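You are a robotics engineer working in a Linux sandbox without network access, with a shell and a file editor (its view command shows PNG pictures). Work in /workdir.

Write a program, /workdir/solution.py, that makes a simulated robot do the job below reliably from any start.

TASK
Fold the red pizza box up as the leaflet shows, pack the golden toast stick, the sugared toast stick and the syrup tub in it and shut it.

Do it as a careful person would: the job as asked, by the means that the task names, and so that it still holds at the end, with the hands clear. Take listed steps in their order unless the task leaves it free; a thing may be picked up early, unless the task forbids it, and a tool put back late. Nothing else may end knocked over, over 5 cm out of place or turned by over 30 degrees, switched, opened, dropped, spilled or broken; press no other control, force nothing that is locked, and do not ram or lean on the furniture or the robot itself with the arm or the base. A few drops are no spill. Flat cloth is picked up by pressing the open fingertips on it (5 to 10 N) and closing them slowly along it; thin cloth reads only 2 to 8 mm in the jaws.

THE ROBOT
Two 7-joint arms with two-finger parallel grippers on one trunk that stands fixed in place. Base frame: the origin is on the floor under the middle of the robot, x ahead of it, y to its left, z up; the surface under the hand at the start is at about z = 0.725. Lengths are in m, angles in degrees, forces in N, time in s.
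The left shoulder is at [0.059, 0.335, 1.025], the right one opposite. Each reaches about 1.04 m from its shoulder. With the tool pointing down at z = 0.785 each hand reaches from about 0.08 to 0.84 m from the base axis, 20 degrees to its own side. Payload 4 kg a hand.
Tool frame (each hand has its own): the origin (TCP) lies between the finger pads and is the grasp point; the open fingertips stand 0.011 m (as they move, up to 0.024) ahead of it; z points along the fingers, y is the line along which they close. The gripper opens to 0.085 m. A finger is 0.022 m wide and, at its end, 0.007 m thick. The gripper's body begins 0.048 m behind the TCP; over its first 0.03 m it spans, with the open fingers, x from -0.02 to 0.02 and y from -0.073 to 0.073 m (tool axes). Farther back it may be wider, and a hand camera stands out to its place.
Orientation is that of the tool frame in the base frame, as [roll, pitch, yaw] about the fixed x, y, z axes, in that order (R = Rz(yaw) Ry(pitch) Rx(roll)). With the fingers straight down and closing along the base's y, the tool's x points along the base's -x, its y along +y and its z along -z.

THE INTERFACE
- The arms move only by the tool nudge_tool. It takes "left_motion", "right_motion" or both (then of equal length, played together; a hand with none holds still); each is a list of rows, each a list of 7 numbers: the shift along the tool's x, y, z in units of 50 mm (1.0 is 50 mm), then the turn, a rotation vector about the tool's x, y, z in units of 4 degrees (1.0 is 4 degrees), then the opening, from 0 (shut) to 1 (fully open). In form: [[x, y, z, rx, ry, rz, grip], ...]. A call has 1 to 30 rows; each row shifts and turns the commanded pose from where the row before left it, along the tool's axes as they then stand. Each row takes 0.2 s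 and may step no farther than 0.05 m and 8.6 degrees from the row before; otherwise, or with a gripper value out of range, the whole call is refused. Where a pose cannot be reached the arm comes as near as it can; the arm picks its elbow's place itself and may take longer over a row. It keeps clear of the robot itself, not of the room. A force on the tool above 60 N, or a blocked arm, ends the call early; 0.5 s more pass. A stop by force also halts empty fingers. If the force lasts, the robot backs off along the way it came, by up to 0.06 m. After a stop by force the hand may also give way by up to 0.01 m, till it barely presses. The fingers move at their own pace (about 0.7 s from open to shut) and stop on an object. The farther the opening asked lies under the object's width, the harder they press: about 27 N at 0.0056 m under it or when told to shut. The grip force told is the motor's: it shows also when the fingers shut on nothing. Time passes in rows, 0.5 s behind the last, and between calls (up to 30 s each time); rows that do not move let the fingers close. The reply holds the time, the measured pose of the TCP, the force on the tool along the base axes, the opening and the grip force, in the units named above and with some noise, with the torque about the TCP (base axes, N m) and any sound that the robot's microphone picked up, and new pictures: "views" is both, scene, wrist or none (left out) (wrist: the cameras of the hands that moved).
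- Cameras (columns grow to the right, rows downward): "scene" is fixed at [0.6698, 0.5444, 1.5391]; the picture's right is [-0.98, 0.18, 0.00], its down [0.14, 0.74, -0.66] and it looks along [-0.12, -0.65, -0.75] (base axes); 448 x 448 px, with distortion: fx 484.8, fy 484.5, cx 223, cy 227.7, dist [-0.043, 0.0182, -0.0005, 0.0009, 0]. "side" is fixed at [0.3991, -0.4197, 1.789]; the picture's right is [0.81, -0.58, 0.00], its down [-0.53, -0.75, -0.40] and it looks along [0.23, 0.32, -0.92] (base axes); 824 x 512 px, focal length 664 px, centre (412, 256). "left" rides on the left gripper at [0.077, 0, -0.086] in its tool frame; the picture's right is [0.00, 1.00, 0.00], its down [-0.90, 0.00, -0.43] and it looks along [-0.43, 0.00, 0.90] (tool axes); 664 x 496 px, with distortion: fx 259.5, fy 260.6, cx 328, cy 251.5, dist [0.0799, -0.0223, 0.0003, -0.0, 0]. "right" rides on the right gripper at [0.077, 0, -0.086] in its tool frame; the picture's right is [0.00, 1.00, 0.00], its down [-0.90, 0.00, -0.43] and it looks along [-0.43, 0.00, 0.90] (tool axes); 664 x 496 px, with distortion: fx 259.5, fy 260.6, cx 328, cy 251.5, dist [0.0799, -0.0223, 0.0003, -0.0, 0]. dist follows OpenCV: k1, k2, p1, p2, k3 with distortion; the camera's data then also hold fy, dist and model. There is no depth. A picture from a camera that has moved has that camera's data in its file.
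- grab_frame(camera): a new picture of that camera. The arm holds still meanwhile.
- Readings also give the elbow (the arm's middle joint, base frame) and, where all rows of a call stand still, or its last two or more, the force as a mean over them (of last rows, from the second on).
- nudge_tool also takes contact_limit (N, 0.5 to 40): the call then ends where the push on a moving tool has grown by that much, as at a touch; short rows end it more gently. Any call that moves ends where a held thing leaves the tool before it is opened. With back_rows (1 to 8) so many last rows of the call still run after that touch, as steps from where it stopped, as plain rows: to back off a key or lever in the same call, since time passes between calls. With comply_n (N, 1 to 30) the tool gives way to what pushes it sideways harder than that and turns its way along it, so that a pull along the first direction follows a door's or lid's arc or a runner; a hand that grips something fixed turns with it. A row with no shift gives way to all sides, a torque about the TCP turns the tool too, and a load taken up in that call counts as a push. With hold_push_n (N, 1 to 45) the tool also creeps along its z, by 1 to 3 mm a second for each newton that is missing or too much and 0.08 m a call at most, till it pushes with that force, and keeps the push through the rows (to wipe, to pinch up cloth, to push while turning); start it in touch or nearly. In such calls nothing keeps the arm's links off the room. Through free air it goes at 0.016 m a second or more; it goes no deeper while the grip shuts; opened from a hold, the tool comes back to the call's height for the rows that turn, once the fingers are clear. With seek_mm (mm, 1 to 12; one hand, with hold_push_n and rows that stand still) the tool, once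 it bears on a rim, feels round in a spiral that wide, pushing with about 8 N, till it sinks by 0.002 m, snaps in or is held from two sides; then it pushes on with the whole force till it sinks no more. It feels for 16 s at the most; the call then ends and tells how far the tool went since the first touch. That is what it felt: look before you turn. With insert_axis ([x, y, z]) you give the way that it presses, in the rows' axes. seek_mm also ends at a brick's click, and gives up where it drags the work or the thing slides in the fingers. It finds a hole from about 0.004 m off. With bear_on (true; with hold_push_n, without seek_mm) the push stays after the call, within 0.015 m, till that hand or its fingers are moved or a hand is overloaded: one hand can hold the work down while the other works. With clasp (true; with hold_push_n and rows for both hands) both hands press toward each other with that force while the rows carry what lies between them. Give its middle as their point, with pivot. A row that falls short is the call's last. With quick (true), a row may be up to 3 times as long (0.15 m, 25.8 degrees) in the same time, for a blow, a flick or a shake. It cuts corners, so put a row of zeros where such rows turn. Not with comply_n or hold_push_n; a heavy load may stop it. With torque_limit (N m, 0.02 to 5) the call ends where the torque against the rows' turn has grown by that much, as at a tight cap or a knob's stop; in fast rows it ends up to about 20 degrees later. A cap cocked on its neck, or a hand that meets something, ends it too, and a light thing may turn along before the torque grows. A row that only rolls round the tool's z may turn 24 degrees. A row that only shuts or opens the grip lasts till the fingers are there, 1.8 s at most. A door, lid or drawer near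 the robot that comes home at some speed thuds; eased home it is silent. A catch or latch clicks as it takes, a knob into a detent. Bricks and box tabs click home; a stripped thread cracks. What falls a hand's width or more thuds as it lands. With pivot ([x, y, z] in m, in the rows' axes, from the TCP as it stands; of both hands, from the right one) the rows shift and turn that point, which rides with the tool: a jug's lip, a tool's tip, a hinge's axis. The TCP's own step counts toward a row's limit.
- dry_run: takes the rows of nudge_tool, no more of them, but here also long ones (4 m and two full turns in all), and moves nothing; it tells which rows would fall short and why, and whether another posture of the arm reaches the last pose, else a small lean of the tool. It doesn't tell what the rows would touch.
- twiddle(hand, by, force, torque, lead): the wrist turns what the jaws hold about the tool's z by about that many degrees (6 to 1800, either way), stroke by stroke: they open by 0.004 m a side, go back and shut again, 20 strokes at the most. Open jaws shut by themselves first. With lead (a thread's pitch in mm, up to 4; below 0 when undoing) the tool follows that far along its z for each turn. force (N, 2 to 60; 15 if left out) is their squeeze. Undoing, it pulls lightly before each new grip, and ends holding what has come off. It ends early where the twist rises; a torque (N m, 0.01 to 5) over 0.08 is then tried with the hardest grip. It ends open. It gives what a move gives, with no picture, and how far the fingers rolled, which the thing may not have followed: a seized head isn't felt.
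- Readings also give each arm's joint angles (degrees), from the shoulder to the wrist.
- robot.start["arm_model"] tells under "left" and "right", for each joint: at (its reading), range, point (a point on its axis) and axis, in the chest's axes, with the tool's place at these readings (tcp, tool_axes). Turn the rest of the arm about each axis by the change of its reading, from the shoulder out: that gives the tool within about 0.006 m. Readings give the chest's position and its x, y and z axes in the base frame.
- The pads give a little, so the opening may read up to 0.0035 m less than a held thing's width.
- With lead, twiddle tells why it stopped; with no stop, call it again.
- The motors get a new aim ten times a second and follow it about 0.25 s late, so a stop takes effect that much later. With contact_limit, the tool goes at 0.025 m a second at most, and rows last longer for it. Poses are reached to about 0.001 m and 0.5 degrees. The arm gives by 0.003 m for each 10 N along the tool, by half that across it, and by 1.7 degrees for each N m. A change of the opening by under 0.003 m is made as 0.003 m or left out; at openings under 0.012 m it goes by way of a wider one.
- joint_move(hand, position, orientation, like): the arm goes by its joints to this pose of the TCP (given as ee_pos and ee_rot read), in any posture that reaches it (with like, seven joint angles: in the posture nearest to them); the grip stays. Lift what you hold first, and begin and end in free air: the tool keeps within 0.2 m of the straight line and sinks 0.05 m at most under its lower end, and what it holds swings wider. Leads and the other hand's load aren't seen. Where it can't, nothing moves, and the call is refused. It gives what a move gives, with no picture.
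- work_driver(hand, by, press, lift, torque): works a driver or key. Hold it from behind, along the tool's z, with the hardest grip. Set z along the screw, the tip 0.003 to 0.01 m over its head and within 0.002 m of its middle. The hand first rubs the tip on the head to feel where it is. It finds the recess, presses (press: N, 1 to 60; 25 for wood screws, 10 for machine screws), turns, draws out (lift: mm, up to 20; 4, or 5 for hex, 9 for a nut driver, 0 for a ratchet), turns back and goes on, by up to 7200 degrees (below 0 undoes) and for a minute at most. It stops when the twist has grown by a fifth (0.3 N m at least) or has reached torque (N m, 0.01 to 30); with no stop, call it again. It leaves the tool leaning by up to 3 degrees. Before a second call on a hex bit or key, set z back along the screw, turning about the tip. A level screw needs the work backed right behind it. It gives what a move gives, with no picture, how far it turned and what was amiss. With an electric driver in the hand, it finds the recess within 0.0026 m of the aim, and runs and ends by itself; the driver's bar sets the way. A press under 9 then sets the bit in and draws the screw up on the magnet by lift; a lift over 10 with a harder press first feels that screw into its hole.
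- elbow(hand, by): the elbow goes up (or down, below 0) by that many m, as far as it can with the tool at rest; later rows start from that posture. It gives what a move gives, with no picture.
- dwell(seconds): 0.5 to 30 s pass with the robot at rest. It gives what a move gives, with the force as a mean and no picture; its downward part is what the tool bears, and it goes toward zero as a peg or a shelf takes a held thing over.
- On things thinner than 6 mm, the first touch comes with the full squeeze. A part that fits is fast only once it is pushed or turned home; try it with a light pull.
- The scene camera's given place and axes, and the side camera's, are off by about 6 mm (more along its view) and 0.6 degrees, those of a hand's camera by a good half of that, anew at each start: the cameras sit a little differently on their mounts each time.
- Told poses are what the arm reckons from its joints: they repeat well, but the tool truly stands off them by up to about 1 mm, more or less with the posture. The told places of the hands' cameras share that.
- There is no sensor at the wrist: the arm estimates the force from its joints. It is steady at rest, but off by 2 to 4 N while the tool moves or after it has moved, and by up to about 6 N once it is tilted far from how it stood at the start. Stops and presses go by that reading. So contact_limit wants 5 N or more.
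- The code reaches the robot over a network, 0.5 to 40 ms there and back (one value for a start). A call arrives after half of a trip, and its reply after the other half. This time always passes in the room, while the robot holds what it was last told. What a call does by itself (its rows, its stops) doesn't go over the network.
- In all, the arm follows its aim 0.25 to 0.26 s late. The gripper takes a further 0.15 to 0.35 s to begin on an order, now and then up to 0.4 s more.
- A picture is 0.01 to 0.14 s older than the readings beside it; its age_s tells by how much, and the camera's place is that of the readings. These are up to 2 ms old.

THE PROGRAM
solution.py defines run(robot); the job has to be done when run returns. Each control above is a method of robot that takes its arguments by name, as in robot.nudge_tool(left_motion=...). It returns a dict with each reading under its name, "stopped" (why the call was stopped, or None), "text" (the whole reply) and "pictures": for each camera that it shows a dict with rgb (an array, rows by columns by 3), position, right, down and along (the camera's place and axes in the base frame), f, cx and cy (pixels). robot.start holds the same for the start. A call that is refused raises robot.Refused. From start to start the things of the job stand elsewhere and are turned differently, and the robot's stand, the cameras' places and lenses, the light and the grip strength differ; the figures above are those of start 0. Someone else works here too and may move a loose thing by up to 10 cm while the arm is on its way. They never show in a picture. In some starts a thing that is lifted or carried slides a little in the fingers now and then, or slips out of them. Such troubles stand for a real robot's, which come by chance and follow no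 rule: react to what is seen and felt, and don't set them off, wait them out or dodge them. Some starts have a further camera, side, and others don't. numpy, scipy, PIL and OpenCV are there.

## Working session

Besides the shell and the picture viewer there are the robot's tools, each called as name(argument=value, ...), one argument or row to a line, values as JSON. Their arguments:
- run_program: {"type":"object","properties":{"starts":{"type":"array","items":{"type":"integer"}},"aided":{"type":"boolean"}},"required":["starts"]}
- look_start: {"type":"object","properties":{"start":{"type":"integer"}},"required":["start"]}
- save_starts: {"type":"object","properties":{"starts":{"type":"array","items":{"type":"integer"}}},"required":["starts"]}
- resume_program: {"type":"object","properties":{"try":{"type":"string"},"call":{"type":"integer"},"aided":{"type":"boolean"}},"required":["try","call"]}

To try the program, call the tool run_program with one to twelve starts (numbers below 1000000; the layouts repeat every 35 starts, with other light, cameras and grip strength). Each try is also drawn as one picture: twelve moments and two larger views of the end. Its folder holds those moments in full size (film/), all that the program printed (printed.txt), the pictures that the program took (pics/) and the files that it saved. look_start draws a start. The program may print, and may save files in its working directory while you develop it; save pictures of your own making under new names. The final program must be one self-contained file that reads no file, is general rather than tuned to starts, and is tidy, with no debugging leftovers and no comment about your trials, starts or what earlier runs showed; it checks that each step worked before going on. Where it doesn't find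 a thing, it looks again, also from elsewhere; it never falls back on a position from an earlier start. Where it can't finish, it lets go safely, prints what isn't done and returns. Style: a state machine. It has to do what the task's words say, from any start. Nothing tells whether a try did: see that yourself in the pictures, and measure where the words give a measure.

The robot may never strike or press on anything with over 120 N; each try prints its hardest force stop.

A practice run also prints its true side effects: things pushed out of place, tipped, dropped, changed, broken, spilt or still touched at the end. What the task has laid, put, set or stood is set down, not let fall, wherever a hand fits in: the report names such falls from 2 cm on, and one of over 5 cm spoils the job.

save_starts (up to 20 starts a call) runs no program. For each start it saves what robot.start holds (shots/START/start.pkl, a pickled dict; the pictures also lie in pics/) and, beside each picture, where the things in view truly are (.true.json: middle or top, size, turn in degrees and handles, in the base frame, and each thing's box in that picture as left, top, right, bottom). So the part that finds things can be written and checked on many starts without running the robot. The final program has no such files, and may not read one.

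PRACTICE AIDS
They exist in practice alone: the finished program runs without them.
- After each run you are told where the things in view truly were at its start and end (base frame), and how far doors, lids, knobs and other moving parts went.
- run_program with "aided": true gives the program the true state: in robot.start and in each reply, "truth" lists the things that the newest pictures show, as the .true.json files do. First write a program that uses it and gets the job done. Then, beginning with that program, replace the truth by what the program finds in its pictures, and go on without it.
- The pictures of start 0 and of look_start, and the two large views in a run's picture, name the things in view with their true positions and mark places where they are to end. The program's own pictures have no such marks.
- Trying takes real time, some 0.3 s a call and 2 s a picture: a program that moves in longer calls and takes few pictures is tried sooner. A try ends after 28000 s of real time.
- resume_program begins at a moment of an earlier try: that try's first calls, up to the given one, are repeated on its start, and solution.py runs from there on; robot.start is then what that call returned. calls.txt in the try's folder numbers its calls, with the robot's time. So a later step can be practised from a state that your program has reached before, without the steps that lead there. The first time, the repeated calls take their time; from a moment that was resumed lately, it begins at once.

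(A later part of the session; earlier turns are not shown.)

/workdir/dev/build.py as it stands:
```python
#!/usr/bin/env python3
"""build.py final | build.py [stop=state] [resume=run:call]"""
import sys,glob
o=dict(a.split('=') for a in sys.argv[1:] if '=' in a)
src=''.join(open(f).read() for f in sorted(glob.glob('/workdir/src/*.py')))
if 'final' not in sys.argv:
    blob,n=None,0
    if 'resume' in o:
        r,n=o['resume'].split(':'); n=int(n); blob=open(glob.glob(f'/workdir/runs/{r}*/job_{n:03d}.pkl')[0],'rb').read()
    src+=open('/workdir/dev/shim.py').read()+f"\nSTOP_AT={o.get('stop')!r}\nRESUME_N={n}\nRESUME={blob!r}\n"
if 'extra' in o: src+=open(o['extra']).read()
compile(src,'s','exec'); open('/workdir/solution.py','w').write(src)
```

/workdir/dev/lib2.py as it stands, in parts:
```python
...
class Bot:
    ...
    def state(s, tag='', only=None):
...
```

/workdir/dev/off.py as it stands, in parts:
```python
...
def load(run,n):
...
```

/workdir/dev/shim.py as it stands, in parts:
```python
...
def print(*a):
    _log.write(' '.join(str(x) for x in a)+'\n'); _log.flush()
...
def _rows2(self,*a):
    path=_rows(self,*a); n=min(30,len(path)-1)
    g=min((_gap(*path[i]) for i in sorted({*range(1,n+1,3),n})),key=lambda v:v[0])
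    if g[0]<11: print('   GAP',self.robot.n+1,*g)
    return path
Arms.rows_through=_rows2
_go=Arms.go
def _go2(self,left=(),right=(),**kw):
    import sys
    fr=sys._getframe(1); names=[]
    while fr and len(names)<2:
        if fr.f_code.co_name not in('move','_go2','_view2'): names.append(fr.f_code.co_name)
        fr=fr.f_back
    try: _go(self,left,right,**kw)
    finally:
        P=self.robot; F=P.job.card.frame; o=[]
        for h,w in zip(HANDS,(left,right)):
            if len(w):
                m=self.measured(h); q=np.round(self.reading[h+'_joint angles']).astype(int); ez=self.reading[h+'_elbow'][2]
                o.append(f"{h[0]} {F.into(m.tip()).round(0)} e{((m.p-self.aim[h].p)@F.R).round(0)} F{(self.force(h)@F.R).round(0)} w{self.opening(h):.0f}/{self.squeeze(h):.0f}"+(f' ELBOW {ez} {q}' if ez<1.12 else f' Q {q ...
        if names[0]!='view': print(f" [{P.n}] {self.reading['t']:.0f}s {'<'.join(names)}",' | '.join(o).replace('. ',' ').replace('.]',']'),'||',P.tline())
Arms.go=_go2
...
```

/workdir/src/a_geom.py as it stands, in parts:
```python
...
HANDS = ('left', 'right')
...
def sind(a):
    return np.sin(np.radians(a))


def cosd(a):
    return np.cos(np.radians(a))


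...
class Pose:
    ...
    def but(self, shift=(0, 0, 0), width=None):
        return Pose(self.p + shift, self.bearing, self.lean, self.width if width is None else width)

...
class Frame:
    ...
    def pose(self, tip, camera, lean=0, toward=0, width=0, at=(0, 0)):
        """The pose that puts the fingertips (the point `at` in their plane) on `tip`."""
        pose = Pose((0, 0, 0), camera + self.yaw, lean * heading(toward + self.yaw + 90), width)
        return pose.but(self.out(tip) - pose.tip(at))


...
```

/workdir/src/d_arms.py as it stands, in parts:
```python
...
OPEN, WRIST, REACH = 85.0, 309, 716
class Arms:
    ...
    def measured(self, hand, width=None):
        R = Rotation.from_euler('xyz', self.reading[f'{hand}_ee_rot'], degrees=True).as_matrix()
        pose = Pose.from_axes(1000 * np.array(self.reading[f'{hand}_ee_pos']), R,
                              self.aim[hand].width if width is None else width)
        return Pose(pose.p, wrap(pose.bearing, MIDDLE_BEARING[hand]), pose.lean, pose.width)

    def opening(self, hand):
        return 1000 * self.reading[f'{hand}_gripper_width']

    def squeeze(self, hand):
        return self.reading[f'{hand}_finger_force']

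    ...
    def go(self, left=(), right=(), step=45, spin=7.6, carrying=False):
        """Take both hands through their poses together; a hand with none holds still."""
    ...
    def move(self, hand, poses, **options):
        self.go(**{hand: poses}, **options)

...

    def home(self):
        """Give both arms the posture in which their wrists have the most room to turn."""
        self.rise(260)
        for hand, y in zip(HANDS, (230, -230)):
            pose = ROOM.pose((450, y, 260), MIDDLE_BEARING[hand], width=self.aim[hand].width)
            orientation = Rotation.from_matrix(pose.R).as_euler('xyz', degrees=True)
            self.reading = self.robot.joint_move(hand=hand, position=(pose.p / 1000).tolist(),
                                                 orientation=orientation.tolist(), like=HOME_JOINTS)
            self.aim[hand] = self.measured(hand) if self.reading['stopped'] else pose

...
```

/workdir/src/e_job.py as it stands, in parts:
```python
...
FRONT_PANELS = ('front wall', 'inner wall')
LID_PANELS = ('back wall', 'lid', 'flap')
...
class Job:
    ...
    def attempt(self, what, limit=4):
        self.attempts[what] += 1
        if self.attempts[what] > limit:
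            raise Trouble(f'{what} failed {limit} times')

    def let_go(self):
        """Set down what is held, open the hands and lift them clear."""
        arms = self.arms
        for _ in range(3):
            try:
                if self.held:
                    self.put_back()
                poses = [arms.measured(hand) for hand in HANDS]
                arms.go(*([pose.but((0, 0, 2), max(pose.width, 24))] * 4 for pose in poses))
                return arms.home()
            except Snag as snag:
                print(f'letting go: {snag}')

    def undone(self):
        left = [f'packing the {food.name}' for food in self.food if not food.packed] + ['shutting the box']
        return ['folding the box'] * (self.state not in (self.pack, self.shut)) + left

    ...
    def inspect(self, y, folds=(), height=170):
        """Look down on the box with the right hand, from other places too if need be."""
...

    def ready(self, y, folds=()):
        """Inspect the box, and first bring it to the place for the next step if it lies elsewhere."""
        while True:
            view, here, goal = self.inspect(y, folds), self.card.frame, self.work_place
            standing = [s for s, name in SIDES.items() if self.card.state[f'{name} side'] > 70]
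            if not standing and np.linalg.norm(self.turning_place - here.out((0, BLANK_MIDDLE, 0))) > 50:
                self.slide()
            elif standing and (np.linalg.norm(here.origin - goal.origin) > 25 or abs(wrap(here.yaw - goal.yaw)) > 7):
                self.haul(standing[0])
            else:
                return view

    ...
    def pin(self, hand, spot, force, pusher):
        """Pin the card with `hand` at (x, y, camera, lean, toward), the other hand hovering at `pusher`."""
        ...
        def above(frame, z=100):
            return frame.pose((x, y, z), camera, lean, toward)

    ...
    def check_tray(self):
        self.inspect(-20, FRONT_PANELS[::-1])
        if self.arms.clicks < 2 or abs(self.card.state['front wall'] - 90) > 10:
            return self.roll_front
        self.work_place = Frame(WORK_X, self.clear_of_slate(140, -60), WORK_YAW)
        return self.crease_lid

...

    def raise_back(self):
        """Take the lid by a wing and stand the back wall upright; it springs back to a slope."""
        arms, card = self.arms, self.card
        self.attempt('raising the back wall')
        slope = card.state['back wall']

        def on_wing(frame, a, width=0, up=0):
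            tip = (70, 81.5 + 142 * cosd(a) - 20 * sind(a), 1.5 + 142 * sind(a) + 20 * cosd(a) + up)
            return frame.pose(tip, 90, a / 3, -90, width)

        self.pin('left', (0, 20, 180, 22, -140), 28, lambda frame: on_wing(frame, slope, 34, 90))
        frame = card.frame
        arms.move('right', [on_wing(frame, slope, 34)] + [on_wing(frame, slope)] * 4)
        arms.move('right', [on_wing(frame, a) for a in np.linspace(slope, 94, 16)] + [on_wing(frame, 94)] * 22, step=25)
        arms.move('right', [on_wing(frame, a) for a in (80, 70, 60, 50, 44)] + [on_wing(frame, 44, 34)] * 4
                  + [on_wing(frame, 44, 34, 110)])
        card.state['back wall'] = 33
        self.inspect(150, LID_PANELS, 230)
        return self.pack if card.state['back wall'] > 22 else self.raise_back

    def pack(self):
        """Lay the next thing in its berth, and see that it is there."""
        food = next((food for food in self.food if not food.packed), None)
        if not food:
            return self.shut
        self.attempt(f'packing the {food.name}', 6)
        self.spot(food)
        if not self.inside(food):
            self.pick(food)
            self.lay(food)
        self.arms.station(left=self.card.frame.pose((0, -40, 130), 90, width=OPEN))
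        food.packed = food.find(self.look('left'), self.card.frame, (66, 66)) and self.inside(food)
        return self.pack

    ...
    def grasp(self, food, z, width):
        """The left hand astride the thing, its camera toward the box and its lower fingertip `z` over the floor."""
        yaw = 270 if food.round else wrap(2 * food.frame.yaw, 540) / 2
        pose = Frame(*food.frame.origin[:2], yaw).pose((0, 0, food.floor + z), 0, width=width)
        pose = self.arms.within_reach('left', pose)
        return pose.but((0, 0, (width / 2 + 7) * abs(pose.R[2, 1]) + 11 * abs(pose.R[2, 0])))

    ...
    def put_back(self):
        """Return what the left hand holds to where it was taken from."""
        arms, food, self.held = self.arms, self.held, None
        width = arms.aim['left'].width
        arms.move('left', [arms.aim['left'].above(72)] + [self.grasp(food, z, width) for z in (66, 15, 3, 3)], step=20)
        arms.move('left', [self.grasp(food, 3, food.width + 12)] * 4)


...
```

```bash
cd /workdir; head -c 1500 runs/047_start20/calls.txt; echo; ls runs/047_start20 | head -30; python3 - <<'E'
import pickle
s=pickle.load(open('shots/0/start.pkl','rb'))
print(s.keys()); print(s['arm_model']['left'])
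E
```

```text
1 1.3 s nudge_tool
2 1.3 s grab_frame
3 2.0 s nudge_tool
4 2.0 s grab_frame
5 2.8 s nudge_tool
6 2.8 s grab_frame
7 3.9 s nudge_tool
8 11.3 s joint_move
9 19.2 s joint_move
10 20.7 s nudge_tool
11 22.7 s nudge_tool
12 23.4 s nudge_tool
13 23.4 s grab_frame
14 24.7 s nudge_tool
15 26.2 s nudge_tool
16 26.9 s nudge_tool
17 26.9 s grab_frame
18 29.2 s nudge_tool
19 31.9 s nudge_tool
20 33.2 s nudge_tool
21 34.9 s nudge_tool
22 35.6 s nudge_tool
23 35.6 s grab_frame
24 36.8 s nudge_tool
25 42.7 s nudge_tool
26 43.4 s nudge_tool
27 43.5 s grab_frame
28 44.4 s nudge_tool
29 51.0 s nudge_tool
30 52.1 s nudge_tool
31 52.8 s nudge_tool
32 52.8 s grab_frame
33 54.4 s nudge_tool
34 58.0 s nudge_tool
35 58.7 s nudge_tool
36 58.7 s grab_frame
37 61.4 s nudge_tool
38 66.1 s nudge_tool
39 66.8 s nudge_tool
40 66.8 s grab_frame
41 68.8 s nudge_tool
42 69.6 s nudge_tool
43 70.3 s nudge_tool
44 70.3 s grab_frame
45 72.5 s nudge_tool
46 73.8 s nudge_tool
47 74.5 s nudge_tool
48 77.0 s nudge_tool
49 78.5 s nudge_tool
50 80.4 s nudge_tool
51 81.1 s nudge_tool
52 81.2 s grab_frame
53 84.5 s nudge_tool
54 91.0 s nudge_tool
55 93.3 s nudge_tool
56 95.2 s nudge_tool
57 97.3 s nudge_tool
58 102.0 s nudge_tool
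59 102.7 s nudge_tool
60 102.7 s grab_frame
61 105.3 s nudge_tool
62 107.6 s nudge_tool
63 108.3 s nudge_tool
64 108.3 s grab_frame
65 110.8 s nudge_tool
66 114.2 s nudge_tool
67 115.9 s nudge_tool
68 116.8 s nudge_tool
69 120.4 s nudge_tool
70 121.1 s nudge_tool
71 121.1 s grab_frame
72 123.7 s 
calls.txt
film
film.png
job_000.pkl
job_009.pkl
job_032.pkl
job_056.pkl
job_092.pkl
job_097.pkl
job_113.pkl
job_132.pkl
job_136.pkl
job_158.pkl
job_162.pkl
job_182.pkl
job_187.pkl
job_221.pkl
job_246.pkl
job_272.pkl
job_277.pkl
job_290.pkl
job_298.pkl
job_306.pkl
job_314.pkl
log.txt
pics
printed.txt
solution.py
view_002_right.pkl
view_004_left.pkl
dict_keys(['stopped', 'text', 't', 'left_ee_pos', 'left_ee_rot', 'left_force', 'left_ft_torque', 'left_gripper_width', 'left_finger_force', 'left_joint angles', 'left_elbow', 'right_ee_pos', 'right_ee_rot', 'right_force', 'right_ft_torque', 'right_gripper_width', 'right_finger_force', 'right_joint angles', 'right_elbow', 'chest position', 'chest axes', 'pictures', 'arm_model'])
{'at': [-5.96, 19.47, -24.32, 84.4, 8.07, 77.86, 161.17], 'range': [[-175.0, 175.0], [-126.0, 126.0], [-175.0, 175.0], [2.0, 145.0], [-175.0, 175.0], [-117.0, 117.0], [-175.0, 175.0]], 'point': [[0.06, 0.33, -0.1284], [0.0594, 0.3353, 0.0], [0.1285, 0.349, 0.1984], [0.1964, 0.3502, 0.3976], [0.3874, 0.2784, 0.3546], [0.4854, 0.2448, 0.3324], [0.4853, 0.2447, 0.1649]], 'axis': [[0.0, 0.0, -1.0], [-0.1038, 0.9946, 0.0], [0.3315, 0.0346, 0.9428], [0.2916, 0.9467, -0.1372], [0.9253, -0.3155, -0.2103], [0.3227, 0.9465, 0.0], [0.0001, 0.0, -1.0]], 'slides': [False, False, False, False, False, False, False], 'tcp': [0.4853, 0.2447, 0.0229], 'tool_axes': [[-1.0, 0.0, -0.0001], [0.0, 1.0, 0.0], [0.0001, 0.0, -1.0]]}
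```

```bash
cd /workdir; python3 - <<'E'
import re
p='src/e_job.py'; s=open(p).read()
a=s.index("    def let_go(self):"); b=s.index("    def undone(self):")
s=s[:a]+'''    def let_go(self):
        """Set down what is held, open the hands and draw them clear."""
        for step in (self.put_back, self.arms.release, self.arms.withdraw, self.arms.home):
            try:
                step()
            except Snag as snag:
                print(f'letting go: {snag}')

'''+s[b:]
s=s.replace('''        arms, food, self.held = self.arms, self.held, None
        width = arms.aim['left'].width
        arms.move('left', [arms.aim['left'].above(72)] + [self.grasp(food, z, width) for z in (66, 15, 3, 3)], step=20)
        arms.move('left', [self.grasp(food, 3, food.width + 12)] * 4)
''','''        arms, food, self.held = self.arms, self.held, None
        if food:
            poses = [self.grasp(food, z, arms.aim['left'].width) for z in (66, 15, 3, 3)]
            arms.move('left', [arms.aim['left'].above(72)] + poses, step=20)
''')
a=s.index("    def raise_back(self):"); b=s.index("    def pack(self):")
s=s[:a]+'''    def raise_back(self):
        """Take the lid by a wing and stand the back wall upright; it springs back to a slope."""
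        arms, card = self.arms, self.card
        self.ready(150, LID_PANELS, 230)
        slope = card.state['back wall']
        if slope > 22:
            return self.pack
        self.attempt('raising the back wall')

        def on_wing(frame, a, width=0, up=0):
            tip = (-70, 81.5 + 142 * cosd(a) - 20 * sind(a), 1.5 + 142 * sind(a) + 20 * cosd(a) + up)
            return frame.pose(tip, 90, a / 3.2, -90, width)

        self.pin('left', (0, 10, -90, 25, -65), 28, lambda frame: on_wing(frame, slope, 34, 90))
        frame = card.frame
        arms.move('right', [on_wing(frame, slope, 34)] + [on_wing(frame, slope)] * 4)
        arms.move('right', [on_wing(frame, a) for a in [*np.linspace(slope, 93, 16)] + [93] * 22], step=25)
        arms.move('right', [on_wing(frame, a) for a in (80, 70, 60, 50, 44)] + [on_wing(frame, 44, 34)] * 4
                  + [on_wing(frame, 44, 34, 110)])
        card.state['back wall'] = 33
        return self.raise_back

'''+s[b:]
s=s.replace("    def ready(self, y, folds=()):","    def ready(self, y, folds=(), height=170):").replace("self.inspect(y, folds), self.card.frame","self.inspect(y, folds, height), self.card.frame")
s=s.replace('''        self.inspect(-20, FRONT_PANELS[::-1])
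        if self.arms.clicks < 2 or''','''        self.inspect(-20, ['front wall'] if self.arms.clicks >= 2 else FRONT_PANELS[::-1])
        if self.arms.clicks < 2 or''')
open(p,'w').write(s)
p='src/d_arms.py'; s=open(p).read()
s=s.replace('''    def home(self):
''','''    def release(self):
        """Open whichever hand holds something, where it stands."""
        holding = {hand: 1 < self.opening(hand) and self.squeeze(hand) > 1 for hand in HANDS}
        self.go(*([self.measured(hand, min(OPEN, self.opening(hand) + 14) if holding[hand] else None)] * 4
                  for hand in HANDS))

    def withdraw(self):
        """Draw each hand back along its fingers, and then away from the other."""
        drawn = [pose.but(-100 * pose.R[:, 2]) for pose in self.aim.values()]
        self.go(*([pose, pose.but((0, y, 0)).above(200)] for pose, y in zip(drawn, (60, -60))))

    def home(self):
''')
open(p,'w').write(s)
p='dev/shim.py'; s=open(p).read()
s=s.replace('''    if g[0]<11: print('   GAP',self.robot.n+1,*g)
''','''    if g[0]<11: print('   GAP',self.robot.n+1,*g)
    self._path=path[:n+1]
''')
s=s.replace('''        if names[0]!='view': print(''','''        def chain(h,pose):
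            w=pose.p-309*pose.R[:,2]; e=1000*np.array(self.reading[h+'_elbow'])
            return np.linspace(e,w,16),np.linspace(w,pose.p-100*pose.R[:,2],11)
        (fl,hl),(fr_,hr)=chain('left',self.measured('left')),chain('right',self.measured('right'))
        dist=lambda A,B: np.linalg.norm(A[:,None]-B[None],axis=2).min()
        d=min(dist(fl,fr_),dist(fl,hr),dist(hl,fr_))
        if d<175: print(f'   ARM {P.n} {d:.0f}')
        if names[0]!='view': print(''')
open(p,'w').write(s)
E
python3 dev/build.py resume=047_start25:277
```

```text
(no output)
```

resume_program(
  try="047_start25",
  call=277,
  aided=true,
)

```text
start 25: the program ran to its end; ended at 703 s after 95 calls; force stops 0; side effects: none; picture: runs/048_start25/film.png
truly, at the start (base frame, m): red pizza box middle [0.529, -0.072, 0.726], turned 75.0 degrees; golden toast stick middle [0.835, 0.09, 0.743], turned 86.0 degrees; red pizza box inside top [0.527, -0.072, 0.728], turned 75.0 degrees; sugared toast stick middle [0.776, 0.098, 0.743], turned 77.0 degrees; syrup tub middle [0.712, 0.108, 0.747], turned 82.0 degrees; red pizza box left side middle [0.502, -0.171, 0.726], turned to -0.0 degrees (shut 90.0, open 0.0); purple straw middle [0.67, 0.25, 0.8], turned 0.0 degrees; red pizza box left front ear middle [0.605, -0.199, 0.726], turned to -0.0 degrees (shut 90.0, open 0.0); red pizza box left back ear middle [0.399, -0.142, 0.726], turned to 0.0 degrees (shut 90.0, open 0.0); yellow straw middle [0.72, 0.25, 0.8], turned 0.0 degrees; red pizza box front wall middle [0.632, -0.101, 0.726], turned to -0.0 degrees (shut 90.0, open 0.0); red pizza box back wall middle [0.425, -0.044, 0.726], turned to -0.0 degrees (shut 90.0, open 0.0); red pizza box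 wall top middle [0.66, -0.108, 0.726], turned to 0.0 degrees (shut 90.0, open 0.0); red pizza box right back ear middle [0.453, 0.055, 0.726], turned to 0.0 degrees (shut 90.0, open 0.0); purple straw cap middle [0.655, 0.32, 0.735], turned -90.0 degrees; red pizza box inner wall middle [0.687, -0.116, 0.726], turned to 0.0 degrees (shut 90.0, open 0.0)
truly, at the end (base frame, m): red pizza box middle [0.514, -0.066, 0.726], turned 178.0 degrees; golden toast stick middle [0.565, -0.068, 0.738], turned 87.0 degrees; red pizza box inside top [0.514, -0.068, 0.728], turned 178.0 degrees; sugared toast stick middle [0.521, -0.064, 0.738], turned 88.0 degrees; syrup tub middle [0.476, -0.062, 0.742], turned 168.0 degrees; red pizza box lid middle [0.514, -0.073, 0.778], turned to 92.2 degrees (shut 90.0, open 0.0); red pizza box right lid wing middle [0.444, -0.068, 0.758], turned to 95.9 degrees (shut 90.0, open 0.0); red pizza box wall top middle [0.516, 0.012, 0.778], turned to 82.8 degrees (shut 90.0, open 0.0); red pizza box right side middle [0.437, -0.064, 0.752], turned to 89.2 degrees (shut 90.0, open 0.0); red pizza box right back ear middle [0.464, -0.143, 0.752], turned to 89.4 degrees (shut 90.0, open 0.0); red pizza box lid flap middle [0.516, 0.004, 0.757], turned to 87.5 degrees (shut 90.0, open 0.0); red pizza box back wall middle [0.512, -0.149, 0.752], turned to 87.6 degrees (shut 90.0, open 0.0); red pizza box right front ear middle [0.469, 0.013, 0.752], turned to 89.6 degrees (shut 90.0, open 0.0); red pizza box inner wall middle [0.516, 0.008, 0.753], turned to 96.4 degrees (shut 90.0, open 0.0); red pizza box front wall middle [0.516, 0.015, 0.752], turned to 89.5 degrees (shut 90.0, open 0.0); red pizza box left lid wing middle [0.586, -0.072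, 0.758], turned to 90.9 degrees (shut 90.0, open 0.0)
truly, parts that move: red pizza box left side turns from 90 (shut) to 0 (open) degrees: -0 at the start, -0 to 145.5 on the way, 89.3 at the end; red pizza box left front ear turns from 90 (shut) to 0 (open) degrees: -0 at the start, -25.7 to 151.8 on the way, 89.6 at the end; red pizza box left back ear turns from 90 (shut) to 0 (open) degrees: 0 at the start, -25.7 to 149.4 on the way, 89.4 at the end; red pizza box front wall turns from 90 (shut) to 0 (open) degrees: -0 at the start, -0 to 90.6 on the way, 89.5 at the end; red pizza box back wall turns from 90 (shut) to 0 (open) degrees: -0 at the start, -1.8 to 90.6 on the way, 87.6 at the end; red pizza box wall top turns from 90 (shut) to 0 (open) degrees: 0 at the start, 0 to 84 on the way, 82.8 at the end; red pizza box right back ear turns from 90 (shut) to 0 (open) degrees: 0 at the start, -23.1 to 161.5 on the way, 89.4 at the end; red pizza box inner wall turns from 90 (shut) to 0 (open) degrees: 0 at the start, 0 to 122.7 on the way, 96.4 at the end
DONE None
```

```bash
cd /workdir; W=230 dev/l 048 | head -24; dev/s 048
```

```text
--- /workdir/runs/048_start25
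== raise_back @ 277 t=544 
 SEE 281 right ok (293, 0) at 514 -67 179.7 err 1.5 1.2 -0.3 BW=-0(-0) L=0(0) LF=52 2.2s
 SEE 285 right ok (160, 1) at 515 -67 179.7 err 1.5 0.5 -0.3 0.3s
 [286] 557s press<pin l [-1 10 7] e[-1 0 12] F[5 -4 19] w0/28 || 514 -69 180 FW=90 WT=83 IW=96 LS=89 RS=89 LW=96 LFE=90 RFE=90 LBE=85 RBE=93
 [287] 558s press<pin l [-1 10 7] e[-1 0 17] F[8 -7 27] w0/28 || 514 -69 180 FW=90 WT=83 IW=96 LS=89 RS=89 LW=96 LFE=90 RFE=90 LBE=85 RBE=93
 [288] 561s raise_back<_run_states r [-71 224 21] e[-1 1 -0] F[-2 2 2] w3/32 || 514 -69 180 FW=90 WT=83 IW=96 LS=89 RS=89 LW=90 LFE=90 RFE=90 LBE=85 RBE=93
 ARM 290 149
 [290] 570s raise_back<_run_states r [-71 61 139] e[-1 7 -4] F[-8 8 -3] w3/32 || 515 -70 179 FW=90 WT=83 IW=96 BW=91 L=-1 LS=89 RS=89 LW=91 LFE=90 RFE=90 RBE=93
 [291] 573s raise_back<_run_states r [-69 169 224] e[1 -1 -1] F[0 0 1] w34/0 || 516 -75 178 FW=90 WT=83 IW=96 BW=37 LF=54 LS=89 RS=89 LFE=90 RFE=90 LBE=86 RBE=93
== raise_back @ 291 t=573 
 SEE 295 right ok (282, 2) at 515 -71 178.3 err 0.3 1.0 0.3 BW=37(37) L=6(6) LF=54(54) 2.4s
== pack @ 295 t=579 
 FOOD 299 golden toast stick [100 60] True c=0.54 floor 8.0 [837.7 88.2] err 2.7 -1.8 -0.3 z 18
 [300] 589s pick<pack l [-317 -168 82] e[0 1 -0] F[1 -1 1] w41/0 || 515 -72 178 LF=54 RW=96 LFE=90
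 FOOD 302 golden toast stick (14, 14) True c=0.40 floor 8.0 [838.6 89.8] err 3.6 -0.2 -2.3 z 18
 [303] 591s pick<pack l [-318 -169 20] e[0 1 0] F[0 0 1] w41/0 || 515 -72 178 LF=54 RW=96 LFE=90
 [304] 593s pick<pack l [-319 -169 18] e[0 1 1] F[0 0 2] w28/12 || 515 -72 178 LF=54 RW=96 LFE=90
 [305] 594s carry<lay l [-318 -170 55] e[0 1 1] F[1 0 2] w28/12 || 515 -72 178 LF=54 RW=96 LFE=90
 [306] 598s carry<lay l [-28 1 72] e[0 1 -0] F[2 0 2] w28/12 || 515 -72 178 FW=90 WT=83 IW=96 BW=37 LS=89 RS=89 LW=91 LFE=90 RFE=90 LBE=86 RBE=93
 SEE 308 left ok (106, 19) at 516 -74 178.2 err 1.3 -1.8 0.2 0.6s
 [309] 601s carry<lay l [-28 1 9] e[0 1 3] F[2 -1 7] w26/7 || 515 -72 178 FW=90 WT=83 IW=96 BW=37 LS=89 RS=89 LW=91 LFE=90 RFE=90 LBE=86 RBE=93
 [310] 604s lay<pack l [-28 0 101] e[0 0 1] F[2 -1 2] w34/0 || 515 -72 178 FW=90 WT=83 IW=96 BW=37 LS=89 RS=89 LW=91 LFE=90 RFE=90 LBE=86 RBE=93
 SEE 314 left ok (153, 0) at 516 -73 178.2 err 1.4 -1.4 0.2 0.3s
--- 048_start25
 back@277
     ARM 290 149
 back@291 pack@295 pack@314 pack@334 pack@353 shut@353 shut@368
     DONE None
```

View /workdir/runs/048_start25/film.png

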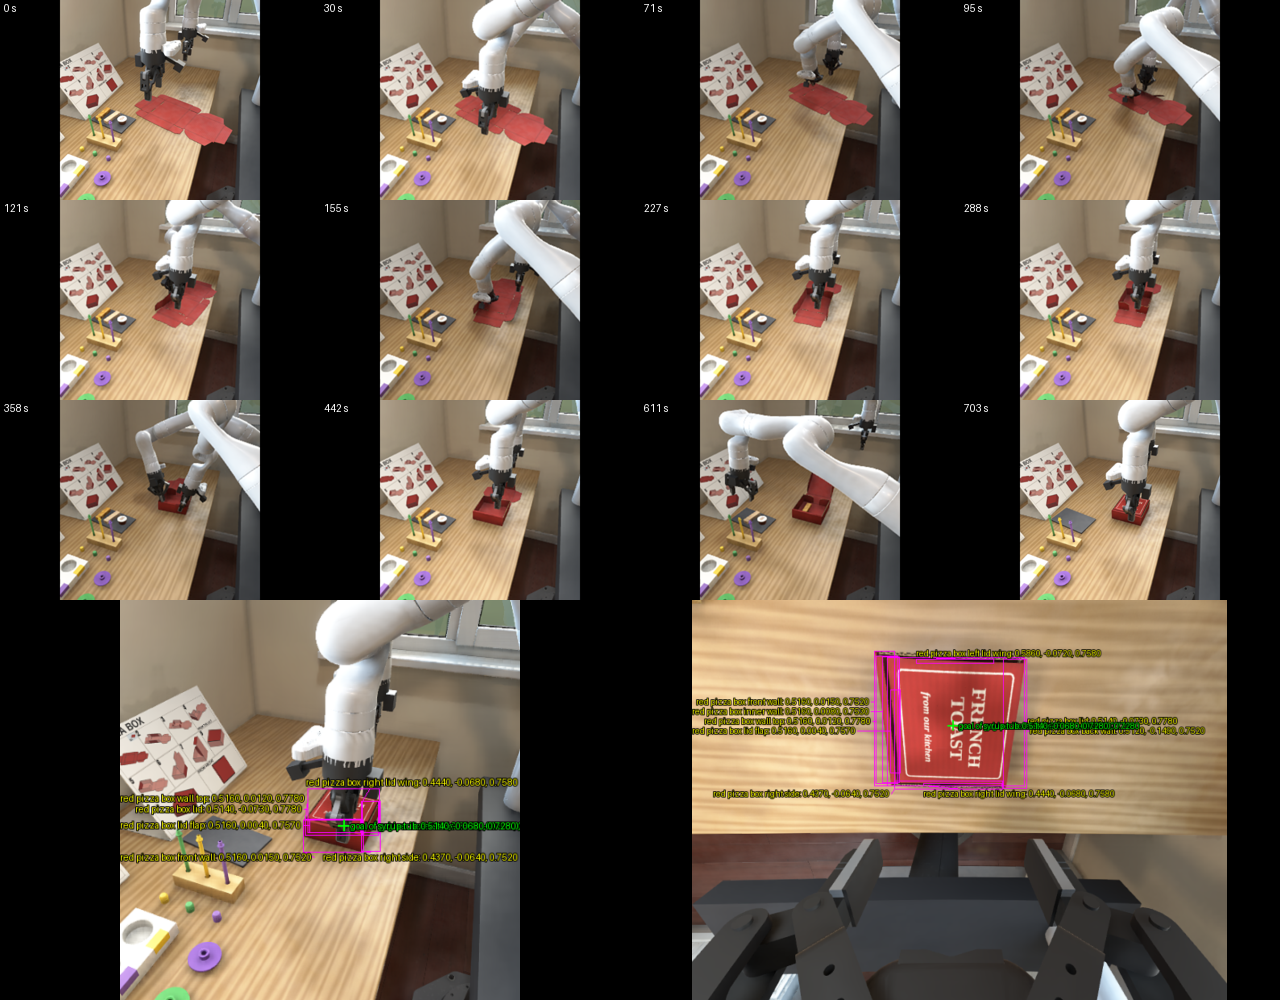

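```bash
cd /workdir; sed -i "s/self.pin('left', (0, 10, -90, 25, -65), 28/self.pin('left', (-5, 22, 0, 29, -45), 28/" src/e_job.py; python3 dev/build.py; python3 - <<'E'
import json,glob
for s in range(35):
    for f in glob.glob(f'/workdir/shots/{s}/**/*.true.json',recursive=True)[:0]: pass
E
cat dev/sheet.py | head -30; nproc
```

```text
import sys,glob,cv2,numpy as np,os
# usage: sheet.py pattern [cols] [width] [run]
run=sys.argv[4] if len(sys.argv)>4 else sorted(glob.glob('/workdir/runs/*'))[-1]
fs=[]
for pat in sys.argv[1].split(','): fs+=sorted(glob.glob(f'{run}/{pat}'))
fs=[f for f in fs if f.endswith('.png') and not os.path.basename(f).startswith('000_')]
cols=int(sys.argv[2]) if len(sys.argv)>2 else 3; w=int(sys.argv[3]) if len(sys.argv)>3 else 600; h=w*3//4
ims=[]
for f in fs:
    im=cv2.imread(f); k=min(w/im.shape[1],h/im.shape[0]); im=cv2.resize(im,None,fx=k,fy=k,interpolation=cv2.INTER_AREA if k<1 else cv2.INTER_CUBIC)
    c=np.zeros((h,w,3),np.uint8); c[:im.shape[0],:im.shape[1]]=im[:h,:w]
    cv2.putText(c,os.path.basename(f)[:-4],(5,18),0,0.55,(255,255,0),2); ims.append(c)
while len(ims)%cols: ims.append(np.zeros((h,w,3),np.uint8))
cv2.imwrite('/workdir/tmp/a.jpg',np.vstack([np.hstack(ims[i:i+cols]) for i in range(0,len(ims),cols)]),[1,90])
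print(run,len(fs))
2
```

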